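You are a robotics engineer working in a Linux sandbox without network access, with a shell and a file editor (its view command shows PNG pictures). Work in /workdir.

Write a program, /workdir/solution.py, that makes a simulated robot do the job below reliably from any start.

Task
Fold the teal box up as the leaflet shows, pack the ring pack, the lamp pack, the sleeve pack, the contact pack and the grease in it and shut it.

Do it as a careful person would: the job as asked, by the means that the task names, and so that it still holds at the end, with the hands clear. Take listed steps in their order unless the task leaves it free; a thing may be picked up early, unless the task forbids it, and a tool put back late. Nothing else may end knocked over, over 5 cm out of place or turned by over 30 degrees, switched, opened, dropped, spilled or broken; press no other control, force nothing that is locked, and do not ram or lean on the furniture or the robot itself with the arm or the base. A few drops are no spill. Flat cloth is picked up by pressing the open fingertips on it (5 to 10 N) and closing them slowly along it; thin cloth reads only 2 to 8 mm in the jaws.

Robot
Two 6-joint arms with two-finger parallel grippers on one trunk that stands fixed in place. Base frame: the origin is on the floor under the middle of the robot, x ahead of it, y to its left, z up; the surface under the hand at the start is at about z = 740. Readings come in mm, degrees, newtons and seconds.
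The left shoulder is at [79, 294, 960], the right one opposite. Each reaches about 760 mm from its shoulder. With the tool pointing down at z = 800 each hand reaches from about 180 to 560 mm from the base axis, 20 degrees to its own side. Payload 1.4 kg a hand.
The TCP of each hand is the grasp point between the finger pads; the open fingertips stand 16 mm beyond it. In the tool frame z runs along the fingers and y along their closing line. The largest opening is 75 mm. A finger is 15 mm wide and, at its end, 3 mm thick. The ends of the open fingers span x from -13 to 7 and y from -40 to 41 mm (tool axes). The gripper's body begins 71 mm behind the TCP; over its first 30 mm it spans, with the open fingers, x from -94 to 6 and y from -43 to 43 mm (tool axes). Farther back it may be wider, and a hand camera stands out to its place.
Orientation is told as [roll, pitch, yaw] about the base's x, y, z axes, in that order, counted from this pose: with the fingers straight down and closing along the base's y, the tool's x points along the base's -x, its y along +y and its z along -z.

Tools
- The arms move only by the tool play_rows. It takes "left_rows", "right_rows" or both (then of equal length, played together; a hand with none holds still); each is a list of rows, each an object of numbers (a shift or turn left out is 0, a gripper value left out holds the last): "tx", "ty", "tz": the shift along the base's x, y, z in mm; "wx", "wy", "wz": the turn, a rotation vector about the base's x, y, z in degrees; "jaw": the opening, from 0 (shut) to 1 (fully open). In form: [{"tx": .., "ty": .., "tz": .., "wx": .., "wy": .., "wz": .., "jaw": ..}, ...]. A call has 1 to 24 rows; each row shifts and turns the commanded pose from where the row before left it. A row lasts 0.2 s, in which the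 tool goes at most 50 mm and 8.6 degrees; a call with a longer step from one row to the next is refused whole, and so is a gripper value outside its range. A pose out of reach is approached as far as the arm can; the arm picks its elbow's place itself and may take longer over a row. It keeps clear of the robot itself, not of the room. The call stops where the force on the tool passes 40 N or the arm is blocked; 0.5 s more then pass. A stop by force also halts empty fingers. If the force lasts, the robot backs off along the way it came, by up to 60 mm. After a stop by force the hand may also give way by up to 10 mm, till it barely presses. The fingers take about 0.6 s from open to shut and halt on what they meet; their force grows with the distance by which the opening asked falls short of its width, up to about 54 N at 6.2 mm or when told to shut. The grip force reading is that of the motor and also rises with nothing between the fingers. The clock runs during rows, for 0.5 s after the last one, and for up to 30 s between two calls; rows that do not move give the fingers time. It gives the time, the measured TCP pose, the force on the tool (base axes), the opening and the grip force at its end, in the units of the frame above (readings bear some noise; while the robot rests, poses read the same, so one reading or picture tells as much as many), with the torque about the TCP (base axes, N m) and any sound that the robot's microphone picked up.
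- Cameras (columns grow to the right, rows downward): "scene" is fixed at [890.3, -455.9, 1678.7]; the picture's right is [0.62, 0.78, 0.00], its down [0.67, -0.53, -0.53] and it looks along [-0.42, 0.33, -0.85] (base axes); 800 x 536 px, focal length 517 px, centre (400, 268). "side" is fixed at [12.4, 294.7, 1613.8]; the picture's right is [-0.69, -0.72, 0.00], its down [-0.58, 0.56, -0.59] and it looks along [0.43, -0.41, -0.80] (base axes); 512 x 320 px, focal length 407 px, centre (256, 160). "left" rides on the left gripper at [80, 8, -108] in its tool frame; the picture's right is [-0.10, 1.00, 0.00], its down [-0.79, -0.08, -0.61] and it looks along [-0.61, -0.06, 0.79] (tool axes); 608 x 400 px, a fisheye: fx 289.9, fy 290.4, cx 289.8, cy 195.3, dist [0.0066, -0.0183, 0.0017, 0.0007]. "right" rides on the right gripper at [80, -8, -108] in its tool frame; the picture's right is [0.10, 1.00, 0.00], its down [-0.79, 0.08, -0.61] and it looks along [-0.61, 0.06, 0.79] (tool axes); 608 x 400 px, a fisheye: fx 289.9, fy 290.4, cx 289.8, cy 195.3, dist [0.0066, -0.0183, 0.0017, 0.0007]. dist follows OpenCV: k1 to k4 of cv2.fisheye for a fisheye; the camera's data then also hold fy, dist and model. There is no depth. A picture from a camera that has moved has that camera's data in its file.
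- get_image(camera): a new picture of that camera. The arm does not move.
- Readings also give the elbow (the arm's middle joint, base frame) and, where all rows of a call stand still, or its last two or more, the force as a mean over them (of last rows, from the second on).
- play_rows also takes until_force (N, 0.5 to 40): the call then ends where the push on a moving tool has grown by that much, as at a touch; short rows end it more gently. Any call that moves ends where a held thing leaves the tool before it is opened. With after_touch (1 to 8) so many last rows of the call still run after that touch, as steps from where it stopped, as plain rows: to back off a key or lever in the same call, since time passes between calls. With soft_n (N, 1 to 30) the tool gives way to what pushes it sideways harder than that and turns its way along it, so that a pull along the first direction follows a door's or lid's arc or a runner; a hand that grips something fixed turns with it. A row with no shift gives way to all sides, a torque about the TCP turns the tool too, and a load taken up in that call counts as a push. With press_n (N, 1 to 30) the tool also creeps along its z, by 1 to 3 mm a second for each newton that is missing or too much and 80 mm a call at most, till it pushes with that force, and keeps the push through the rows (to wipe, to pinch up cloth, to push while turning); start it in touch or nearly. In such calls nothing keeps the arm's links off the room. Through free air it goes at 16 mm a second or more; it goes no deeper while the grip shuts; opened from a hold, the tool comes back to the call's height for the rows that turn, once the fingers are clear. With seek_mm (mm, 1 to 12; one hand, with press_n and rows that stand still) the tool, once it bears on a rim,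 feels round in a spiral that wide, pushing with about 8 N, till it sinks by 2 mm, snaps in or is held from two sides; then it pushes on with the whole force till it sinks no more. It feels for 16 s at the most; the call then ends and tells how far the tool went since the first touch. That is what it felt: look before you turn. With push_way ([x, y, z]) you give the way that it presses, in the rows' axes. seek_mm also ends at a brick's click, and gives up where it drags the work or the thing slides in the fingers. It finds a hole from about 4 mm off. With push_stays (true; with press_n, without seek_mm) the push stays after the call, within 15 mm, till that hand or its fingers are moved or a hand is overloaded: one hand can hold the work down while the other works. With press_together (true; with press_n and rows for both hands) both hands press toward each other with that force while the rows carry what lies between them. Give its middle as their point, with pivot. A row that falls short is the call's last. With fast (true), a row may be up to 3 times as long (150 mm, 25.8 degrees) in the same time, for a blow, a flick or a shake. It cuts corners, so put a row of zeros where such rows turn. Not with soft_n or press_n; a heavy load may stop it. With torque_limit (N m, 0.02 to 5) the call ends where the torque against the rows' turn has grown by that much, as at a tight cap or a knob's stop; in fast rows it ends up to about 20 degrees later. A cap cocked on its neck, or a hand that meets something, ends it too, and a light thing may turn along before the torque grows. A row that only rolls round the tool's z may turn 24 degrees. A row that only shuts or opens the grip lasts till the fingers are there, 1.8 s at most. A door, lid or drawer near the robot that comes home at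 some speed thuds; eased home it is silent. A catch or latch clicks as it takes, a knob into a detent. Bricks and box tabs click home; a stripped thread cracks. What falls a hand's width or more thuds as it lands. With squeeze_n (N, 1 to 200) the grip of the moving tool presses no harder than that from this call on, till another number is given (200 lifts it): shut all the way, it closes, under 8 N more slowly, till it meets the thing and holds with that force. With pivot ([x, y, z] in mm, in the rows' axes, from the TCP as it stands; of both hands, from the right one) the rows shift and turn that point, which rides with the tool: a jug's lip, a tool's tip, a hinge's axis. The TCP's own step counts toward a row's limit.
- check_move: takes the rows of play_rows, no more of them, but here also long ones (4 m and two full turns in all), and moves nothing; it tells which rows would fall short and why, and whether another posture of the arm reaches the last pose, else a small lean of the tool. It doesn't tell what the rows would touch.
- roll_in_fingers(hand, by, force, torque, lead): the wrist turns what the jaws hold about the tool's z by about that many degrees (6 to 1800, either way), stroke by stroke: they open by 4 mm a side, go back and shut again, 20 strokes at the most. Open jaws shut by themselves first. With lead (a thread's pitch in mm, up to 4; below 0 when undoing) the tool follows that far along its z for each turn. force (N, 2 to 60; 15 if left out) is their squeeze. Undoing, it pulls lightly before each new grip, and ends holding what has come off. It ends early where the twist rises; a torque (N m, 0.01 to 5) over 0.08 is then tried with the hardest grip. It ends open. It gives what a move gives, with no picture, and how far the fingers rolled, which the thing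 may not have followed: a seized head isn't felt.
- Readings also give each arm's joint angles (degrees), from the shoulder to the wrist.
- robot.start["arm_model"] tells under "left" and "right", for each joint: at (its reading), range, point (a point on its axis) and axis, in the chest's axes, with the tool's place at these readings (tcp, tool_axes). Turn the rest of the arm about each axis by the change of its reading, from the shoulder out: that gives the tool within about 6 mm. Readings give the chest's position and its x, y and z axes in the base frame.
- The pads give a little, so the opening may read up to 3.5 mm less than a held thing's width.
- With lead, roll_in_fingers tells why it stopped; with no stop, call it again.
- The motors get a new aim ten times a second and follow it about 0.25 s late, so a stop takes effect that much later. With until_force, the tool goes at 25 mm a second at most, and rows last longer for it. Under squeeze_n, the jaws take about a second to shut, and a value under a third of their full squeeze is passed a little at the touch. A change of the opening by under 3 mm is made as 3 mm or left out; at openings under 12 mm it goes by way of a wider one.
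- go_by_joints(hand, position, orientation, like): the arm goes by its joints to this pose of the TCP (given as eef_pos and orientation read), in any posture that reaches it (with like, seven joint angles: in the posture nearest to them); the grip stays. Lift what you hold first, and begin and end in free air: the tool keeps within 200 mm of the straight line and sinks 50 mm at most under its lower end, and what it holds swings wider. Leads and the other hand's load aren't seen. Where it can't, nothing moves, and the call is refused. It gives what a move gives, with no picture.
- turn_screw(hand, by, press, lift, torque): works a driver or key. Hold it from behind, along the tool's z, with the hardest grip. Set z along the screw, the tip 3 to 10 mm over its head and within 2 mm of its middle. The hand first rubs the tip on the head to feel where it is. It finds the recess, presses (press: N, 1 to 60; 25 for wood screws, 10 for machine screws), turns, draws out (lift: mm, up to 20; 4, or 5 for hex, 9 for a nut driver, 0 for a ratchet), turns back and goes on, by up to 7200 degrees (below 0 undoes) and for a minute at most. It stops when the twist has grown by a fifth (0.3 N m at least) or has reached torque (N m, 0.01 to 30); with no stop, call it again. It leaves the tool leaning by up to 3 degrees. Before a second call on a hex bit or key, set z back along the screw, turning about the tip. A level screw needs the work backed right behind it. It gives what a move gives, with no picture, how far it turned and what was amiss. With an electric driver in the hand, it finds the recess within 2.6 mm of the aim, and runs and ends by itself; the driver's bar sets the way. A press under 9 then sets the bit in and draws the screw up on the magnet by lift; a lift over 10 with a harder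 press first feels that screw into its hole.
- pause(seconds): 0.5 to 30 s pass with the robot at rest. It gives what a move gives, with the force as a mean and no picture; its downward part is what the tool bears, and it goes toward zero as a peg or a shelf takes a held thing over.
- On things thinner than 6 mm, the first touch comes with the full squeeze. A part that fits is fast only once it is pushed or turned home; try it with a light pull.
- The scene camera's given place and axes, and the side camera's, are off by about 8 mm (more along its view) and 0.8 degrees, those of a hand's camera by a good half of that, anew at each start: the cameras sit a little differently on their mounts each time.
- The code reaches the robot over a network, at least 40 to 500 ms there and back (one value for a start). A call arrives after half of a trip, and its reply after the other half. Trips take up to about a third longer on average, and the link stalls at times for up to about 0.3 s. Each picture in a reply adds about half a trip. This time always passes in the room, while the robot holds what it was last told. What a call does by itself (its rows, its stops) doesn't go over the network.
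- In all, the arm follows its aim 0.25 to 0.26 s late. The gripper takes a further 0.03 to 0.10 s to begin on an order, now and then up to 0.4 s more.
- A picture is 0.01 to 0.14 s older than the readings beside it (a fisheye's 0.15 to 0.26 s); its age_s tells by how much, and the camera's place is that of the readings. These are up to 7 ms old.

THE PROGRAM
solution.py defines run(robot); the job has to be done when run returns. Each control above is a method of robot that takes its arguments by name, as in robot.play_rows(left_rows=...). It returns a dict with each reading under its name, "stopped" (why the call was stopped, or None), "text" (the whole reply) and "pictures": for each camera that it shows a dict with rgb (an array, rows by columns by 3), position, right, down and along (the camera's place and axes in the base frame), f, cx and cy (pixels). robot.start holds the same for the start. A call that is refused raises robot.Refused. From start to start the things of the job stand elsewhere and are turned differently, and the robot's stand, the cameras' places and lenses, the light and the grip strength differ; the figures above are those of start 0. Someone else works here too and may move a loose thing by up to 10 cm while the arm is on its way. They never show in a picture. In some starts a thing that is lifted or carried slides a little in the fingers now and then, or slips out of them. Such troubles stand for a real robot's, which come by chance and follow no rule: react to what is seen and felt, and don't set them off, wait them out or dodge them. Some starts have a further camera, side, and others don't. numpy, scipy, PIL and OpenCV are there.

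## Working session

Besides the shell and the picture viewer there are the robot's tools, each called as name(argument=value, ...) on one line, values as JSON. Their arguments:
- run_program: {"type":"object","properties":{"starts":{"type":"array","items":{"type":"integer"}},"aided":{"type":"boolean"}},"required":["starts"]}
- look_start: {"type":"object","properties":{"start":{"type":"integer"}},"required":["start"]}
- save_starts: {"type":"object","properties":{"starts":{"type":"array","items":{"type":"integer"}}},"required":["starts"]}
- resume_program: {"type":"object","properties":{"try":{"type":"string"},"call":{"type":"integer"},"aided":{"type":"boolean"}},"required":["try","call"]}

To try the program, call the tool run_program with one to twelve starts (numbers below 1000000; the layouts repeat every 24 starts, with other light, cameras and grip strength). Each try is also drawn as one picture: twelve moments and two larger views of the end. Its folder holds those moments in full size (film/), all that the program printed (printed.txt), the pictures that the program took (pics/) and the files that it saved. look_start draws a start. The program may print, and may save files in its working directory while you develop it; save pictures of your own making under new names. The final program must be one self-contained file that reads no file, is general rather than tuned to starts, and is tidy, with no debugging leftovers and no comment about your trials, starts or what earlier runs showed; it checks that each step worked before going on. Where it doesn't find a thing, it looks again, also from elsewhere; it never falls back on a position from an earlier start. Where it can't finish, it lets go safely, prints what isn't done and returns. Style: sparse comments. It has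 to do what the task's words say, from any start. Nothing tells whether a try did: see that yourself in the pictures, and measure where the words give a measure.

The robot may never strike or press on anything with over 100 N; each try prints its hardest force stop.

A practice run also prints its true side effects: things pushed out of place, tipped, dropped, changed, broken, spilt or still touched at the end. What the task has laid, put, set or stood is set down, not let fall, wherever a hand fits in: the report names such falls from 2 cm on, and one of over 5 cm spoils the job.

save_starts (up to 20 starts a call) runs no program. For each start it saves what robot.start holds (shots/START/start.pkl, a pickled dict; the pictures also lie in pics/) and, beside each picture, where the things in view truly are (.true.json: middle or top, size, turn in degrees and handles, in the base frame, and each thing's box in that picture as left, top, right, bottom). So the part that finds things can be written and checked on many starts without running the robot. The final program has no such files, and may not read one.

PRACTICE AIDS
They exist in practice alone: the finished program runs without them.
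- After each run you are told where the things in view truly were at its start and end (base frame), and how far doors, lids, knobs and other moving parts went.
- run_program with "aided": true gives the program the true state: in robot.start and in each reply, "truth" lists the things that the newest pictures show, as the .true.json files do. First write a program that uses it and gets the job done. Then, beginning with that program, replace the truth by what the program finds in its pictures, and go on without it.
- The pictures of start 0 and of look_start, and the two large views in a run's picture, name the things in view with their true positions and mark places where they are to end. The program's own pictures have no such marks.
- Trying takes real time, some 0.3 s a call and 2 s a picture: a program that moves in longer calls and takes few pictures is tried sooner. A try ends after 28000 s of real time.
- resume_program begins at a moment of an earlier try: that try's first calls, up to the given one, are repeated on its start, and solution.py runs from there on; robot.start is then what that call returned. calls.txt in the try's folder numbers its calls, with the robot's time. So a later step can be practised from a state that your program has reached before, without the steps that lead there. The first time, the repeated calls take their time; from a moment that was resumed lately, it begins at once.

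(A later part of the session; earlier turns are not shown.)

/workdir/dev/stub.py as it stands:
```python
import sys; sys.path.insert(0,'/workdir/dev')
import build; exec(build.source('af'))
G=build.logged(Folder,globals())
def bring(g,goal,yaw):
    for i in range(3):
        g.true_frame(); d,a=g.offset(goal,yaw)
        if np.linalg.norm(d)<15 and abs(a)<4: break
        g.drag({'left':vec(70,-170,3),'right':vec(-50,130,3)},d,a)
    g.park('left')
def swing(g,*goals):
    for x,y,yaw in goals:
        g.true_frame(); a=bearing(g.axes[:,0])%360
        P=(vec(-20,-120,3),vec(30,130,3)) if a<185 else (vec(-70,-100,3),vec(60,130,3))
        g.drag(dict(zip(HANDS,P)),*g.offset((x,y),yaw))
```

```bash
cd /workdir; cat solution.py; ls runs | tail -5; wc -l src/* dev/*.py
```

```text
exec(open('/workdir/dev/stub.py').read()); exec(open('/workdir/dev/e1.py').read())
def run(robot):
    g=G(robot); g.restore('041_start80',30)
    try:
        g.true_frame(); ear(g,-1)
        for s in (-1,1): g.true_frame(); sweep_ear(g,'left',s,-1)
        p=vec(0,-170,3); g.hold('left',p,g.lean('left',p),15); g.go(right=[Way(),Way(vec(0,200,100))])
        for s in (-1,1): g.true_frame(); sweep_ear(g,'right',s,1)
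        p=vec(0,200,3); g.hold('right',p,g.lean('right',p),24); g.go(left=[Way(),Way(vec(0,-170,100))])
        g.true_frame(); fric(g)
        g.park('left')
    except Trouble: pass
    finally: g.save()
038_start8
039_start8
040_start8
040_start80
041_start80
  253 src/a_core.py
  146 src/f_fold.py
   23 dev/aik.py
   12 dev/brief.py
   48 dev/build.py
   36 dev/cal.py
   56 dev/cal2.py
   60 dev/cal3.py
   29 dev/cal4.py
   41 dev/calib.py
   43 dev/clash.py
   49 dev/e1.py
   97 dev/exp.py
   63 dev/flat.py
   87 dev/geom.py
   33 dev/kin.py
   15 dev/mont.py
   16 dev/reach.py
   26 dev/rect.py
   75 dev/rig.py
   51 dev/rig2.py
   20 dev/scan.py
   10 dev/stiff.py
   14 dev/stub.py
    7 dev/t.py
    6 dev/t2.py
   14 dev/top.py
   23 dev/util.py
 1353 total
```

```bash
cd /workdir; cat src/a_core.py
```

```text
import cv2
import numpy as np
from scipy import ndimage
from scipy.optimize import least_squares
from scipy.spatial.transform import Rotation

TABLE = 740.0
X, Y, Z = np.eye(3)
HANDS = ("left", "right")


class Trouble(Exception):
    """A step did not work."""


# ---------------------------------------------------------------- geometry

def vec(*a):
    return np.array(a, float)


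def unit(v):
    return v / (np.linalg.norm(v) + 1e-12)


def turn(axis, deg):
    x, y, z = axis
    K = np.array([[0, -z, y], [z, 0, -x], [-y, x, 0]])
    a = np.radians(deg)
    return np.eye(3) + np.sin(a) * K + (1 - np.cos(a)) * K @ K


def rotvec(v):
    return turn(unit(v), np.linalg.norm(v))


def logrot(R):
    return Rotation.from_matrix(R).as_rotvec(degrees=True)


def heading(deg):
    return turn(Z, deg) @ X


def bearing(v):
    return np.degrees(np.arctan2(v[1], v[0]))


def wrap(deg):
    return (deg + 180) % 360 - 180


def tool(body, tilt=0, toward=0):
    """Fingers down, the gripper's body toward one bearing, the tips tilted toward another."""
    return turn(heading(toward - 90), tilt) @ turn(Z, body) @ np.diag([-1.0, 1, -1])


# ---------------------------------------------------------------- arms

TIP = vec(0, 0, 16)
STIFFNESS = vec(80, 80, 80, 10, 10, 10)   # N m / rad
BENDING = vec(0, .07, .08, .4, .45, 0)    # degrees / N m that the readings miss
MOST_GIVE = 100.0                         # mm; much more counts as a blocked arm
REST = vec(0, 0, 90, 0, 90, 0)


class Arm:
    """Kinematics of one arm. errors: joint offsets, shift, camera shift, camera turn."""

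    def __init__(self, name):
        self.name = name
        self.sign = s = 1 if name == "right" else -1
        self.base = vec(60, -300 * s, 960)
        self.points = self.base + [[0, 0, 0], [20, 0, 0], [20, 0, 264], [265, 0, 324], [339, 0, 324], [339, 0, 324]]
        self.axes = np.array([Z * s, Y, Y, Y, -Z * s, X * s])
        self.errors = np.zeros(15)
        self.views = []
        self.q = self.aim = None
        self.lag = np.zeros(6)

    def chain(self, q):
        R, t, P, A = np.eye(3), np.zeros(3), [], []
        for point, axis, angle in zip(self.points, self.axes, q - REST):
            P.append(R @ point + t)
            A.append(R @ axis)
            R = R @ turn(axis, angle)
            t = P[-1] - R @ point
        return R @ (self.base + [505.3, 0, 280]) + t, R @ turn(Y, 90), np.array(P), np.array(A)

    def fk(self, q):
        return self.chain(q)[:2]

    def ik(self, p, R):
        """Joint angles, and the room that is left to the nearest limit."""
        x, _, z = R.T
        wrist = p - 166.3 * z - 44 * x
        out = heading(bearing(wrist - self.base))
        pitch = np.arctan2(-z[2], z @ out)
        up = out * np.sin(pitch) + Z * np.cos(pitch)
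        J = wrist - self.base - 74 * (out * np.cos(pitch) - Z * np.sin(pitch)) - 20 * out
        span = np.linalg.norm(J)
        a, b, d = 264, 252.2, min(span, 515)
        q2 = 90 - np.degrees(np.arctan2(J[2], J @ out) + np.arccos((a * a + d * d - b * b) / (2 * a * d)))
        q3 = 193.76 - np.degrees(np.arccos((a * a + b * b - d * d) / (2 * a * b)))
        q4 = np.degrees(pitch) - q2 - q3 + 90
        side = self.sign * np.degrees(np.arcsin(z @ np.cross(Z, out)))
        q6 = self.sign * np.degrees(np.arctan2(x @ np.cross(up, z), -x @ up))
        room = min((510 - span) / 2, 88 - abs(q4), 75 - abs(side), 118 - abs(q6), 165 - q3,
                   (p[0] + R[0] @ [80, 0, -108] - 190) / 3, (p[0] + R[0] @ [-94, 0, -90] - 165) / 3,
                   (wrist[0] - 180) / 3, (J[0] + 20 * out[0] - 132) / 2)
        return vec(self.sign * bearing(out), q2, q3, q4, 90 - side, q6), room

    def sag(self, q):
        p, R, P, A = self.chain(q)
        loads = ((P[1:3].mean(0), 1.2, 1), (P[2:4].mean(0), 1.0, 2), (P[4], .5, 3), (p + R @ [-44, 0, -110], 1.0, 5))
        torque = sum(np.cross(at - P, -9.81e-3 * kg * Z) * (np.arange(6) <= last)[:, None] for at, kg, last in loads)
        return BENDING * (torque * A).sum(1)

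    def shift(self, errors):
        q = vec(0, 20, 90, 70, 90, 0)
        return errors[6:9] + self.fk(q)[0] - self.fk(q + np.r_[0, 0, 0, errors[3:6]])[0]

    def true_pose(self, q):
        p, R = self.fk(q + self.errors[:6] + self.sag(q))
        return p + self.shift(self.errors), R

    def command(self, point, R, at=TIP, force=None):
        """Joint aim that puts the tool's point `at` on `point` while it pushes with `force`."""
        q = self.ik(point - R @ at - self.shift(self.errors), R)[0] - self.errors[:6]
        q = q - self.sag(q) + self.lag
        if force is not None:
            p, R, P, A = self.chain(q)
            give = np.degrees(np.cross(A, p + R @ at - P) @ force / 1000 / STIFFNESS)
            q = q + give * min(1, MOST_GIVE / (np.linalg.norm(self.fk(q + give)[0] - p) + 1e-9))
        return q


class Way:
    """A waypoint: where the tool's point `at` goes, its axes, the opening in mm and the push."""

    def __init__(self, point=None, R=None, jaw=None, force=None, at=None):
        self.point, self.R, self.jaw, self.force, self.at = point, R, jaw, force, at


class Motion:
    """Moves the hands along waypoints that are given in a frame on the table."""

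    def __init__(self, robot):
        self.robot = robot
        self.arms = {h: Arm(h) for h in HANDS}
        self.origin, self.axes = vec(0, 0, TABLE), np.eye(3)
        self.read = {}
        self.take(robot.start)
        self.want = {}
        for h in HANDS:
            self.resync(h)

    def take(self, reply):
        self.read.update(reply)
        for h, arm in self.arms.items():
            if h + "_eef_pos" in reply:
                R = Rotation.from_euler("xyz", reply[h + "_orientation"], degrees=True).as_matrix() @ tool(0)
                arm.q = arm.ik(vec(*reply[h + "_eef_pos"]), R)[0]
        return reply

    def call(self, name, **args):
        return self.take(getattr(self.robot, name)(**args))

    def resync(self, h):
        arm = self.arms[h]
        arm.aim, arm.lag = arm.fk(arm.q), np.zeros(6)
        p, R = arm.true_pose(arm.q)
        self.want[h] = Way(p + R @ TIP, R, at=TIP)

    def trim(self, h):
        """Makes up for what the joints trail by, as long as the hand goes on the same way."""
        arm = self.arms[h]
        arm.lag = np.clip(arm.ik(*arm.aim)[0] - arm.q, -2.5, 2.5)

    def world(self, p):
        return self.origin + self.axes @ p

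    def local(self, p):
        return (p - self.origin) @ self.axes

    def tip(self, h, at=TIP):
        p, R = self.arms[h].true_pose(self.arms[h].q)
        return self.local(p + R @ at)

    def room(self, h, point, R, at=TIP):
        R = self.axes @ R
        return self.arms[h].ik(self.world(point) - R @ at, R)[1]

    def resolve(self, h, way):
        """Fills what the waypoint leaves out from the one before, and gives the joint aim."""
        last = self.want[h]
        at = last.at if way.at is None else way.at
        point = last.point + last.R @ (at - last.at) if way.point is None else self.world(way.point)
        R = last.R if way.R is None else self.axes @ way.R
        force = None if way.force is None else self.axes @ way.force
        self.want[h] = Way(point, R, way.jaw, force, at)
        return self.arms[h].command(point, R, at, force)

    def move(self, step=45, **hands):
        """Straight lines, at most `step` mm a row."""
        paths = {}
        for h in HANDS:
            p, R = self.arms[h].aim
            for way in hands.pop(h, ()):
                p1, R1 = self.arms[h].fk(self.resolve(h, way))
                w = logrot(R1 @ R.T)
                n = int(max(np.linalg.norm(p1 - p) / step, np.linalg.norm(w) / 8)) + 1
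                paths.setdefault(h, []).extend(
                    (p + (p1 - p) * k / n, rotvec(w * k / n) @ R, way.jaw) for k in range(1, n + 1))
                p, R = p1, R1
        return self.play(paths, **hands)

    def fly(self, **hands):
        """Through free air, by the joints."""
        paths = {}
        for h, ways in hands.items():
            arm = self.arms[h]
            q, arm.lag = arm.ik(*arm.aim)[0], np.zeros(6)
            for way in ways:
                q1 = self.resolve(h, way)
                for n in range(1, 80):
                    poses = [arm.fk(q + (q1 - q) * k / n) for k in range(n + 1)]
                    if all(np.linalg.norm(a[0] - b[0]) < 48 and np.trace(a[1] @ b[1].T) > 2.9785
                           for a, b in zip(poses, poses[1:])):
                        break
                paths.setdefault(h, []).extend((*pose, way.jaw) for pose in poses[1:])
                q = q1
        return self.play(paths)

    def play(self, paths, **options):
        for first in range(0, max(map(len, paths.values())), 24):
            parts = {h: path[first:first + 24] for h, path in paths.items() if len(path) > first}
            args = {}
            for h, part in parts.items():
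                arm, rows = self.arms[h], []
                for p, R, jaw in part:
                    step = np.r_[p - arm.aim[0], logrot(R @ arm.aim[1].T)]
                    rows.append(dict(zip(("tx", "ty", "tz", "wx", "wy", "wz"), np.round(step, 4).tolist())))
                    if jaw is not None:
                        rows[-1]["jaw"] = float(np.clip(jaw / 75, 0, 1))
                    arm.aim = p, R
                args[h + "_rows"] = rows + [{"tx": 0.0}] * (max(map(len, parts.values())) - len(rows))
            reply = self.call("play_rows", **args, **options)
            if reply["stopped"] or "out of reach" in reply["text"]:
                for h in parts:
                    self.resync(h)
                return False
        return True
```

```bash
cd /workdir; cat src/f_fold.py; cat dev/e1.py; cat dev/stub.py; cat dev/build.py
```

```text
# ---------------------------------------------------------------- folding

HULL = np.array([(x, y, -71) for x in (-94, 6) for y in (-43, 43)] + [(102, y, z) for y in (-26, 26) for z in (-90, -130)])
SIDES = {1: "right side", -1: "left side"}


def finger(side, jaw):
    return TIP + Y * side * jaw / 2


def landing(p, R=None):
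    return [Way(p + Z * 14, R), Way(p + Z * 7), Way(p + Z), Way(p - Z * 4)]


def astride(out, body, roll, pitch):
    """Jaws closing along bearing `out`; roll lifts the outer finger, pitch leans along the crease."""
    return turn(heading(out - 90), roll) @ tool(out + body, pitch, out + 90)


class Folder(Motion):
    def go(self, **args):
        if not self.move(**args):
            raise Trouble("a move was stopped")

    def radial(self, h, p):
        d = (self.world(p) - self.arms[h].base) @ self.axes
        return bearing(d), np.hypot(d[0], d[1])

    def lean(self, h, p, body=0):
        a, r = self.radial(h, p)
        return tool(a + body, np.clip((r - 350) / 6.5, -8, 42), a)

    def ease(self, h, way):
        """Room of a waypoint to the joints' limits and to the table."""
        arm, R, p = self.arms[h], self.axes @ way.R, self.world(way.point)
        aim = arm.fk(arm.command(p, R, way.at, None if way.force is None else self.axes @ way.force))
        tcp = p - R @ way.at
        return min(arm.ik(*aim)[1], arm.ik(tcp, R)[1] - 3, (HULL @ R[2]).min() + tcp[2] - TABLE - 12)

    def park(self, *hands):
        self.fly(**{h: [Way(self.local(vec(330, -330 * self.arms[h].sign, 920)),
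                            self.axes.T @ tool(20 * self.arms[h].sign), at=TIP)] for h in hands})

    def offset(self, goal, yaw):
        return self.local(vec(*goal, TABLE)), wrap(yaw - bearing(self.axes[:, 0]))

    def drag(self, points, shift, spin, press=9, gain=1.25):
        """Slides the flat blank under the fingertips."""
        n = int(np.linalg.norm(shift) / 20 + abs(spin) / 5) + 2
        self.fly(**{h: [Way(p + Z * 50, self.lean(h, p), 0, at=TIP)] for h, p in points.items()})
        ways = {}
        for h, p in points.items():
            P = [turn(Z, spin * gain * k / n) @ p + shift * gain * k / n for k in range(n + 1)]
            ways[h] = landing(p) + [Way(p, force=-Z * press)]
            ways[h] += [Way(b, self.lean(h, b), force=unit(b - a) * (.4 * press + 1.5) - Z * press) for a, b in zip(P, P[1:])]
            ways[h] += [Way(force=-Z * press), Way(), Way(P[-1] + Z * 25), Way(P[-1] + Z * 70)]
        self.go(**ways)

    def plan_crease(self, h, hinges, out, first, most):
        """The place along the crease, the hand's turn and its lean that leave the arm most room."""
        best = (-np.inf,)
        for hinge in hinges:
            for body in (90, -90):
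                def room(pitch, *stages):
                    return min(15, *(self.ease(h, Way(hinge - heading(out) * gap, astride(out, body, roll, pitch), None,
                                                      -Z * press, finger(np.sign(body), jaw)))
                                     for roll, gap, jaw, press in stages)) - .4 * abs(pitch)
                low = max((room(p, (first, 12, 75, 0), (15, 25, 70, 18)), p) for p in range(-24, 25, 4))
                high = max((min(room(p, (top, 20, 55, 11), (top, 0, 3, 3)), 0) - .1 * abs(p - low[1]) + (top - 58) * .6, p, top)
                           for p in range(-16, 17, 4) for top in (most, most - 8, most - 16))
                best = max(best, (low[0] + high[0], tuple(hinge), body, low[1], high[1], high[2]))
        return best

    def crease(self, h, hinges, out, length, overhang=False, most=58):
        """One pass of folding a flap with one hand. True once the flap has been laid right over.

        One fingertip holds the panel down while the other takes the edge up. A flap that
        already stands steep enough is closed on instead, and turned by its faces."""
        first = -15 if overhang else -8
        _, hinge, body, low, high, top = self.plan_crease(h, hinges, out, first, most)
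        u, side = heading(out), np.sign(body)

        def R(roll):
            return astride(out, body, roll, np.interp(roll, (15, top), (low, high)))

        def way(roll, span, jaw, press):
            return Way(pin, R(roll), jaw, -(Z + u * self.push) * press, finger(side, span))

        p = hinge + u * (length + 9) - Z * (9 if overhang else 1.5)
        self.fly(**{h: [Way(p + Z * 85, R(first), 75, at=finger(-side, 75))]})
        down = [Way(p + Z * 14), Way(p)] if overhang else landing(p)
        self.go(**{h: down + [Way(p - u * k, force=-Z * 3 * (not overhang) - u * 2) for k in (0, 6, 12, 17)]})
        pin = self.tip(h, finger(side, 75)) * [1, 1, 0] + Z * 3
        start = first if overhang else -4
        self.go(**{h: [way(start, 75, 75, 6), way(start, 75, 75, self.N)]}, step=25)
        self.go(**{h: [way(start, 72, 0, self.N)] * 5}, squeeze_n=self.S)
        span = self.read[h + "_opening"]
        if span > 45:
            rolls = np.linspace(start, top, self.rows)[1:]
            self.move(**{h: [way(a, np.interp(a, (start, top), (span, span - 14)), 0, np.interp(a, (15, top), (self.N, 11)))
                             for a in rolls]})
            self.go(**{h: [way(top, w, 75, 3) for w in np.linspace(self.read[h + "_opening"], 75, 4)[1:]]
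                       + [Way(pin + Z * 25), Way(pin + Z * 70, R(20))]})
            return False
        pin = self.tip(h) * [1, 1, 0] + Z * 3
        self.go(**{h: [way(0, 0, 0, 3)] * 5}, squeeze_n=30)
        pin = self.tip(h) * [1, 1, 0] + Z * 3
        self.go(**{h: [way(a, 0, 0, 4) for a in np.linspace(0, top + 4, 10)[1:]]})
        self.go(**{h: [way(a, 0, 0, 2) for a in np.linspace(top, 0, 9)] + [Way(pin, jaw=30), Way(), Way(pin + Z * 90)]})
        return True

    def carry(self, h, grips, goal, yaw):
        """Takes the box by a standing wall and slides it to a new place. grips: (point, bearing of the wall's normal)."""
        shift, spin = self.offset(goal, yaw)

        def track(p, out, body, pitch, n):
            return [Way(turn(Z, spin * k) @ p + shift * k, astride(out + spin * k, body, 0, pitch), at=TIP)
                    for k in np.linspace(0, 1, n)]

        _, p, *posture = max((min(15, *(self.ease(h, w) for w in track(p, out, body, pitch, 3))) - .3 * abs(pitch), tuple(p), out, body, pitch)
                             for p, out in grips for body in (90, -90) for pitch in range(-24, 25, 6))
        ways = track(vec(*p), *posture, int(np.linalg.norm(shift) / 25 + abs(spin) / 5) + 3)
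        self.fly(**{h: [Way(ways[0].point + Z * 70, ways[0].R, 50, at=TIP)]})
        self.go(**{h: ways[:1]})
        self.go(**{h: [Way(jaw=0)] * 5}, squeeze_n=40)
        self.go(**{h: ways + [Way(), Way(), Way(jaw=35), Way(), Way(), Way(ways[-1].point + Z * 80)]})

    def hold(self, h, p, R, press=20):
        self.fly(**{h: [Way(p + Z * 80, R, 0, at=TIP)]})
        self.go(**{h: landing(p) + [Way(p, force=-Z * press)]}, step=20)

    def stroke(self, hinge, out, length, start, end, body, pitch, preload=5.5):
        """Waypoints for the pad of one open finger that takes a flap's edge up and lays the flap over."""
        u, at = heading(out), finger(-np.sign(body), 75)
        R = astride(out, body, -5, pitch)
        ways = []
        for a in np.arange(start, end + 1, 5.0):
            c, s = np.cos(np.radians(a)), np.sin(np.radians(a))
            if a <= 85:
                z = np.clip(length * (s - np.sin(np.radians(start))), 0, 29)
                p, force = u * (length * c + 1.5 * s) + Z * z, -u * preload + Z * np.interp(a, (0, 15, 45, 70), (0, 1.5, 1, 0))
            else:
                normal = Z * c - u * s
                p, force = (u * c + Z * s) * 28 - normal * 1.5, normal * 5
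            ways.append(Way(hinge + p - Z * 1.5 * (a <= 85), R, 75, force, at))
        return ways
PSI={1:11,-1:0}

def ew(s,ramp,a,e,jaw=None,back=0,r=33,d=39):
    T=turn(X,-ramp); S=turn(Y,-s*a); E=turn(X,-e); O=vec(0,139,1.5)
    R=T@S@E@turn(Z,-s*PSI[s])@np.array([-s*X,s*Z,Y]).T
    p=O+T@(vec(s*101.5,-222,0)+S@E@vec(s*r,-d,0))
    return Way(p-R[:,2]*back,R,jaw,at=TIP)
def ear(g,s,ramp=22):
    w=ew(s,0,0,28,30,48); g.fly(left=[Way(w.point+Z*30,w.R,30,at=TIP)])
    g.go(left=[ew(s,0,0,28,30,b) for b in(52,32)],step=12); g.trim('left')
    g.go(left=[ew(s,0,0,28,30,b) for b in(28,0)],step=10)
    g.go(left=[Way(jaw=0)]*4,squeeze_n=200); g.arms['left'].lag*=0
    g.go(left=[ew(s,ramp*k,0,28*(1-k)) for k in (.3,.6,1)]+[ew(s,ramp,a,0) for a in range(15,136,15)],step=30)
    g.go(left=[ew(s,ramp,a,0) for a in (145,152,158)]+[Way()]*15)
    g.go(left=[ew(s,ramp,a,0) for a in (140,115,84)]+[Way(jaw=22)]*3+[ew(s,ramp,84,0,22,35)])
    g.go(left=[Way(g.tip('left')+Z*50)])
def pusher(g,h,p):
    a,r=g.radial(h,p); return tool(a,np.clip((r-350)/6.5,16,42),a)
def sweep_ear(g,h,s,t,top=150,r=36,z=9):
    O=vec(s*101.5,t*83,z); W=[]
    for a in range(0,top+1,15):
        c,n=np.cos(np.radians(a)),np.sin(np.radians(a)); u=vec(-s*n,t*c,0); m=vec(s*c,t*n,0)
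        W.append(Way(O+u*r+m*5,force=-m*1.5))
    p=O+vec(s*42,t*r,0); R=pusher(g,h,O)
    g.fly(**{h:[Way(p+Z*85,R,0,at=TIP)]})
    g.go(**{h:[Way(p+Z*10),Way(p)]+W+[Way()]*4},step=20)
    q=O+vec(-s*52,-t*8,0)
    g.go(**{h:[Way(q),Way(q+vec(-s*22,0,0)),Way(q+vec(-s*22,0,80))]},step=25)
def cracks(g):
    g.S,g.N,g.push,g.rows=8,20,.1,10
    for s in (-1,1):
        g.true_frame(); print(g.plan_crease('right',[vec(s*124,-83,0)],270,-8,50)); g.crease('right',[vec(s*124,-83,0)],270,60.5,most=50)
def fric(g,roll=-6,H=15):
    e=vec(0,-198.5,0); R=astride(270,-90,roll,-6); at=finger(1,40)
    g.fly(left=[Way(e-Y*12+Z*80,R,40,at=at)])
    g.go(left=landing(e-Y*12)+[Way(e-Y*12,force=-Z*8),Way(e,force=-Z*8+Y*7)],step=12)
    g.go(left=[Way(e,force=-Z*8+Y*H)],right=[Way(force=-Z*24-Y*6)],step=12)
    P=[(0,0,H),(0,5,H),(0,10,H),(1,16,H),(2,22,H),(3,28,H),(7,38,13),(15,48,10),(25,58,8),(38,66,6),(52,72,5),(66,76,4),(76,78,4)]
    g.go(left=[Way(e+Y*y+Z*z,astride(270,-90,roll-y*.08,-6-y*.1),force=Y*f) for y,z,f in P],right=[Way(force=-Z*24-Y*6)]*6+[Way(force=-Z*24)])
    g.go(left=[Way(e+Y*40+Z*60),Way(e+Z*35),Way(e-Y*50+Z*35)])
    return g.now('front wall')>12

def vee(g,top=58):
    O=vec(0,139,0); R=lambda el:astride(270,-90,el-90,0)
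    g.fly(left=[Way(vec(0,-235,35),R(30),0,at=TIP)])
    g.go(left=[Way(vec(0,-200,10)),Way(vec(0,-170,6)),Way(vec(0,-170,25)),Way(vec(0,-168,48)),Way(vec(0,-130,35))],step=15)
    tip=lambda a:O+turn(X,-a)@vec(0,-262,0)
    g.go(left=[Way(tip(a),R(max(30,a-20))) for a in np.linspace(10,top,10)]+[Way()]*3)
    g.go(left=[Way(tip(a),R(max(30,a-20))) for a in np.linspace(top,10,7)]+[Way(tip(10)-Y*110+Z*30),Way(tip(10)-Y*110+Z*70)])
import sys; sys.path.insert(0,'/workdir/dev')
import build; exec(build.source('af'))
G=build.logged(Folder,globals())
def bring(g,goal,yaw):
    for i in range(3):
        g.true_frame(); d,a=g.offset(goal,yaw)
        if np.linalg.norm(d)<15 and abs(a)<4: break
        g.drag({'left':vec(70,-170,3),'right':vec(-50,130,3)},d,a)
    g.park('left')
def swing(g,*goals):
    for x,y,yaw in goals:
        g.true_frame(); a=bearing(g.axes[:,0])%360
        P=(vec(-20,-120,3),vec(30,130,3)) if a<185 else (vec(-70,-100,3),vec(60,130,3))
        g.drag(dict(zip(HANDS,P)),*g.offset((x,y),yaw))
"""dev: exec the src parts into one namespace and add logging"""
import glob,os,re,sys,pickle,time
def source(parts=None):
    return '\n\n'.join(open(f).read() for f in sorted(glob.glob('/workdir/src/[a-z]_*.py')) if parts is None or os.path.basename(f)[0] in parts)
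SHORT={'right front ear':'RFe','left front ear':'LFe','right back ear':'RBe','left back ear':'LBe','right side':'R','left side':'L','front wall':'F','wall top':'T','inner wall':'I','back wall':'B','lid':'Lid','right lid wing':'Rw','left lid wing':'Lw','lid flap':'Flap'}
def logged(Base,ns):
    import numpy as np
    np.set_printoptions(precision=1,suppress=True,linewidth=200)
    class G(Base):
        def __init__(s,robot):
            sys.stdout=open('out.txt','w',buffering=1); s.no=int(re.search(r'start(\d+)',os.getcwd()).group(1)); s.T={}; s.n=0; s.log=[]; s.pics=[]; s.seen=[]; s.tag=''; s.moved=[]; s.states={}
            if 'left_eef_pos' not in robot.start: robot.start=dict(robot.start,**robot.pause(seconds=.5)); s.n+=1
            super().__init__(robot)
        def cached_cal(s):
            f=f'/workdir/dev/cache/cal{s.no}.pkl'
            for h,x in pickle.load(open(f,'rb')).items(): s.arms[h].errors=x; s.resync(h)
        def take(s,r):
            if 'truth' in r: s.seen=[t['name'] for t in r['truth']]
            for t in r.get('truth',[]): s.T[t['name']]=t
            s.log.append({k:v for k,v in r.items() if k!='pictures'})
            return super().take(r)
        def call(s,name,**a):
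            r=super().call(name,**a); s.n+=1
            s.states[s.n]=pickle.dumps(dict({k:v for k,v in s.__dict__.items() if k not in('robot','log','pics','states','read','want','arms','n','old')},want={h:w.__dict__ for h,w in s.want.items()},arms={h:m.__dict__ for h,m in s.arms.items()},read={k:v for k,v in s.read.items() if k!='pictures'}))
            if name=='get_image':
                s.pics.append(dict(r['pictures'][a['camera']],cam=a['camera'],n=s.n,q={h:m.q for h,m in s.arms.items()},errors={h:m.errors for h,m in s.arms.items()},T=dict(s.T),seen=list(s.seen),tag=s.tag))
            ex=[l for l in r['text'].split('\n') if l and not re.match(r'(time|left_|right_|chest|left joints|right joints|stopped|taken)',l)]
            hs=[h for h in s.arms if h+'_rows' in a]
            fn=[f.function for f in __import__('inspect').stack()[1:6] if f.function not in('play','move','fly','call')][:1]
            o=f"#{s.n} {fn[0] if fn else ''} {s.tag} t={s.read['time']:.0f} {r.get('stopped') or ''} {ex or ''}" if name!='get_image' else f"#{s.n} pic {a['camera']}"
            for h in hs:
                w=s.want[h]; t=s.tip(h,w.at); o+=f" {h[0]}{t.round().astype(int)} e{(t-s.local(w.point)).round().astype(int)} F{(s.read[h+'_ft_force']@s.axes).round().astype(int)} o{s.read[h+'_opening']:.0f}/{s.read[h+'_finger_force']:.0f}"
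            b=s.T.get('teal box')
            if b: o+=f" | {b['centre'][0]:.0f},{b['centre'][1]:.0f},{b['yaw']%360:.0f}"+(f" t{b['tilt']} z{b['centre'][2]:.0f}" if b['tilt'] or b['centre'][2]>742 else '')+' '
            now={SHORT.get(n[9:],n[9:]):round(s.T[n]['now']) for n in sorted(s.seen) if 'now' in s.T[n]}
            old=s.__dict__.setdefault('old',{}); o+=' '.join(f"{k}={v}" for k,v in now.items() if v!=old.get(k,0)); old.update(now)
            print(re.sub(r' +',' ',o).replace('[ ','['),flush=True); s.tag=''
            return r
        def true_frame(s):
            b=s.T['teal box']; s.origin=ns['vec'](*b['centre'][:2],740); s.axes=ns['turn'](ns['Z'],b['yaw'])
        def now(s,name): return s.T.get('teal box '+name,{}).get('now',0)
        def save(s): pickle.dump((s.log,s.pics),open('log.pkl','wb')); pickle.dump(s.states,open('states.pkl','wb'))
        def restore(s,run,n):
            d=pickle.loads(pickle.load(open(f'/workdir/runs/{run}/states.pkl','rb'))[n])
            for h,w in d.pop('want').items(): s.want[h].__dict__.update(w)
            for h,m in d.pop('arms').items(): s.arms[h].__dict__.update(m)
            s.__dict__.update(d); s.n=n
    return G
```

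resume_program(try="041_start80", call=30, aided=true)

```text
start 80: the program ran to its end; ended at 168 s after 32 calls; force stops 0; side effects: kitbox lid is still touched; kitbox right dust is still touched; picture: runs/042_start80/film.png
truly, at the start (base frame, mm): teal box middle [505.0, 21.0, 741.0], turned 161.0 degrees; ring pack middle [612.0, 309.0, 750.0], turned -54.0 degrees; teal box inside top [505.0, 19.0, 743.0], turned 161.0 degrees; lamp pack middle [536.0, 373.0, 751.0], turned -38.0 degrees; sleeve pack middle [393.0, 244.0, 750.0], turned -137.0 degrees; contact pack middle [462.0, 310.0, 749.0], turned 155.0 degrees; grease middle [301.0, 219.0, 750.0], turned -89.0 degrees; teal box right back ear middle [347.0, -43.0, 741.0], turned to 0.0 degrees (shut 90.0, open 0.0); teal box right side middle [384.0, 63.0, 741.0], turned to 0.0 degrees (shut 90.0, open 0.0); teal box right lid wing middle [320.0, -152.0, 741.0], turned to 0.0 degrees (shut 90.0, open 0.0); teal box back wall middle [468.0, -86.0, 741.0], turned to -0.0 degrees (shut 90.0, open 0.0); teal box right front ear middle [422.0, 169.0, 741.0], turned to -0.0 degrees (shut 90.0, open 0.0); teal box lid middle [432.0, -188.0, 741.0], turned to 0.0 degrees (shut 90.0, open 0.0); green patch lead middle [287.0, 473.0, 743.0]; green patch plug middle [405.0, 439.0, 745.0], turned -78.0 degrees; teal box front wall middle [543.0, 128.0, 741.0], turned to -0.0 degrees (shut 90.0, open 0.0)
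truly, at the end (base frame, mm): teal box middle [508.0, -184.0, 743.0], turned -162.0 degrees; ring pack middle [612.0, 309.0, 750.0], turned -54.0 degrees; teal box inside top [509.0, -186.0, 744.0], turned -162.0 degrees; lamp pack middle [536.0, 373.0, 751.0], turned -38.0 degrees; sleeve pack middle [393.0, 244.0, 750.0], turned -137.0 degrees; contact pack middle [462.0, 310.0, 749.0], turned 155.0 degrees; grease middle [301.0, 219.0, 750.0], turned -89.0 degrees; teal box right lid wing middle [467.0, -435.0, 742.0], turned to 0.2 degrees (shut 90.0, open 0.0); teal box right back ear middle [439.0, -326.0, 768.0], turned to 0.7 degrees (shut 90.0, open 0.0); teal box lid middle [578.0, -395.0, 741.0], turned to 1.8 degrees (shut 90.0, open 0.0); teal box back wall middle [544.0, -292.0, 742.0], turned to -2.0 degrees (shut 90.0, open 0.0); teal box lid flap middle [610.0, -493.0, 742.0], turned to 0.1 degrees (shut 90.0, open 0.0); teal box right side middle [404.0, -219.0, 768.0], turned to 71.7 degrees (shut 90.0, open 0.0); teal box left back ear middle [616.0, -253.0, 773.0], turned to 57.2 degrees (shut 90.0, open 0.0); teal box left lid wing middle [690.0, -361.0, 742.0], turned to 0.2 degrees (shut 90.0, open 0.0); green patch plug middle [405.0, 439.0, 745.0], turned -78.0 degrees
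truly, parts that move: teal box right back ear turns from 90 (shut) to 0 (open) degrees: 0 at the start, -6.5 to 0.8 on the way, 0.7 at the end; teal box right side turns from 90 (shut) to 0 (open) degrees: 0 at the start, -0.1 to 111.5 on the way, 71.7 at the end; teal box right lid wing turns from 90 (shut) to 0 (open) degrees: 0 at the start, 0 to 0.2 on the way, 0.2 at the end; teal box back wall turns from 90 (shut) to 0 (open) degrees: -0 at the start, -2.3 to 5.7 on the way, -2 at the end; teal box right front ear turns from 90 (shut) to 0 (open) degrees: -0 at the start, -1.3 to 36.8 on the way, 10.1 at the end; teal box lid turns from 90 (shut) to 0 (open) degrees: 0 at the start, 0 to 20 on the way, 1.8 at the end; teal box front wall turns from 90 (shut) to 0 (open) degrees: -0 at the start, -9.9 to 0.7 on the way, -0.5 at the end; teal box left lid wing turns from 90 (shut) to 0 (open) degrees: 0.1 at the start, 0.1 to 0.2 on the way, 0.2 at the end
```

```bash
cd /workdir; cat runs/042_*/out.txt; ls runs/042_*
```

```text
#31 ear t=80 l[-134 -159 74] e[0 1 2] F[10 -4 1] o30/0 | 445,-202,190 B=-2 LBe=1 LFe=22 Lid=2 RBe=-1
#32 go t=82 l[-134 -147 38] e[0 -1 3] F[3 -2 1] o30/0 | 445,-202,190 
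#33 go t=84 l[-134 -117 20] e[0 0 1] F[3 -2 1] o30/0 | 445,-202,190 
#34 go t=86 l[-136 -117 21] e[-2 1 1] F[1 -1 0] o2/55 | 445,-202,190 t1 z746 LFe=27 L=1 Lid=3
#35 go t=91 l[-76 -97 115] e[2 -3 -6] F[1 -3 1] o2/55 | 446,-210,190 t21 z788 B=3 F=1 LBe=-4 LFe=-1 Lid=18
#36 go t=95 l[-68 -107 101] e[3 -8 -10] F[-3 0 -1] o4/55 | 440,-206,191 t17 z780 B=4 F=-2 LBe=-12 LFe=-8 Lid=14
#37 go t=100 l[-105 -124 139] e[0 -1 -4] F[-5 3 -1] o22/0 | 439,-201,191 t1 z742 B=-2 LBe=-2 LFe=2 L=81 Lid=2
#38 go t=101 l[-106 -123 184] e[0 0 -5] F[1 0 -1] o22/0 | 439,-201,191 t1 z742 
#39 sweep_ear t=103 l[-144 -118 98] e[0 1 4] F[8 -9 -1] o0/42 | 439,-201,191 t1 z742 
#40 go t=108 l[-79 -54 13] e[0 0 4] F[1 -3 1] o0/42 | 438,-201,191 t0 z743 F=0 LFe=147 L=73 T=1
#41 go t=110 l[-27 -77 82] e[1 -2 -7] F[-1 0 -2] o0/42 | 438,-201,191 F=1 I=1 LFe=79
#42 sweep_ear t=112 l[143 -121 90] e[-1 -2 -4] F[1 -5 0] o0/42 | 438,-201,191 RFe=8 R=76
#43 go t=117 l[96 -117 16] e[17 -63 7] F[4 -12 10] o0/41 | 438,-201,191 t2 z744 B=2 F=-7 I=2 Lid=0 RFe=37 T=4
#44 go t=120 l[56 -94 74] e[29 -19 -15] F[3 -2 -1] o0/41 | 455,-206,187 t9 z761 F=-10 I=1 Lid=7 RFe=36 R=105 T=1
#45 hold t=121 l[-1 -169 81] e[-1 1 -2] F[-6 8 0] o0/42 | 454,-204,187 t0 z743 B=-2 F=-1 Lid=2 RFe=14
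#46 go t=124 l[1 -171 0] e[1 -1 -3] F[0 1 14] o0/42 | 454,-204,187 t0 z743 
#47 go t=126 r[3 200 96] e[3 0 -4] F[5 -2 -1] o0/0 | 454,-204,187 t0 z743 
#48 sweep_ear t=128 r[-145 119 95] e[-1 0 1] F[11 -1 -1] o0/0 | 454,-204,187 t0 z743 L=72
#49 go t=133 r[-97 82 21] e[-18 27 12] F[-1 4 3] o0/0 | 456,-200,188 B=-1 F=0 I=0 LBe=108 L=92 T=0
#50 go t=135 r[-25 77 85] e[2 2 -4] F[4 -1 -2] o0/0 | 456,-200,188 B=0 LBe=57 L=82
#51 sweep_ear t=137 r[141 119 97] e[-2 0 3] F[2 0 -2] o0/0 | 456,-200,188 R=77
#52 go t=142 r[90 57 5] e[11 3 -4] F[0 2 0] o0/0 | 473,-192,193 t1 z742 B=1 F=-2 I=1 RBe=1 RFe=9 R=112 T=1
#53 go t=144 r[28 75 87] e[1 0 -2] F[0 0 -1] o0/0 | 499,-181,201 t0 z743 B=-1 F=-3 R=77
#54 hold t=146 r[1 201 84] e[1 1 1] F[6 -3 -1] o0/0 | 499,-181,201 t0 z743 Lid=4
#55 go t=149 r[2 201 -2] e[2 1 -5] F[0 1 22] o0/0 | 499,-181,201 t0 z744 B=-2 Lid=2
#56 go t=151 l[2 -171 93] e[2 -1 -7] F[4 -3 -2] o0/41 | 499,-181,201 t0 z744 
#57 fric t=153 l[1 -209 82] e[1 1 2] F[0 -1 0] o40/0 | 499,-181,201 t0 z744 
#58 go t=158 l[3 -190 -3] e[3 8 -3] F[-1 -5 6] o41/3 | 500,-181,201 t0 z744 
#59 go t=160 l[4 -187 -3] e[4 12 -3] F[4 -20 6] o41/6 r[94 194 -2] e[3 -3 -5] F[-1 5 18] o0/0 | 501,-182,201 t0 z744 
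#60 go t=163 l[2 -104 89] e[2 19 11] F[5 -10 -2] o40/0 r[96 197 -3] e[4 0 -6] F[-1 1 20] o0/0 | 508,-184,198 t0 z743 F=0 I=0 RFe=10 T=0
#61 go t=165 l[3 -248 33] e[3 1 -2] F[-5 6 -2] o40/0 | 508,-184,198 t0 z743 
#62 park t=168 l[-26 -539 179] e[-1 -1 -1] F[1 1 -2] o40/0 | 508,-184,198 t0 z743 R=72
calls.txt
film
film.png
log.pkl
out.txt
printed.txt
solution.py
states.pkl
```

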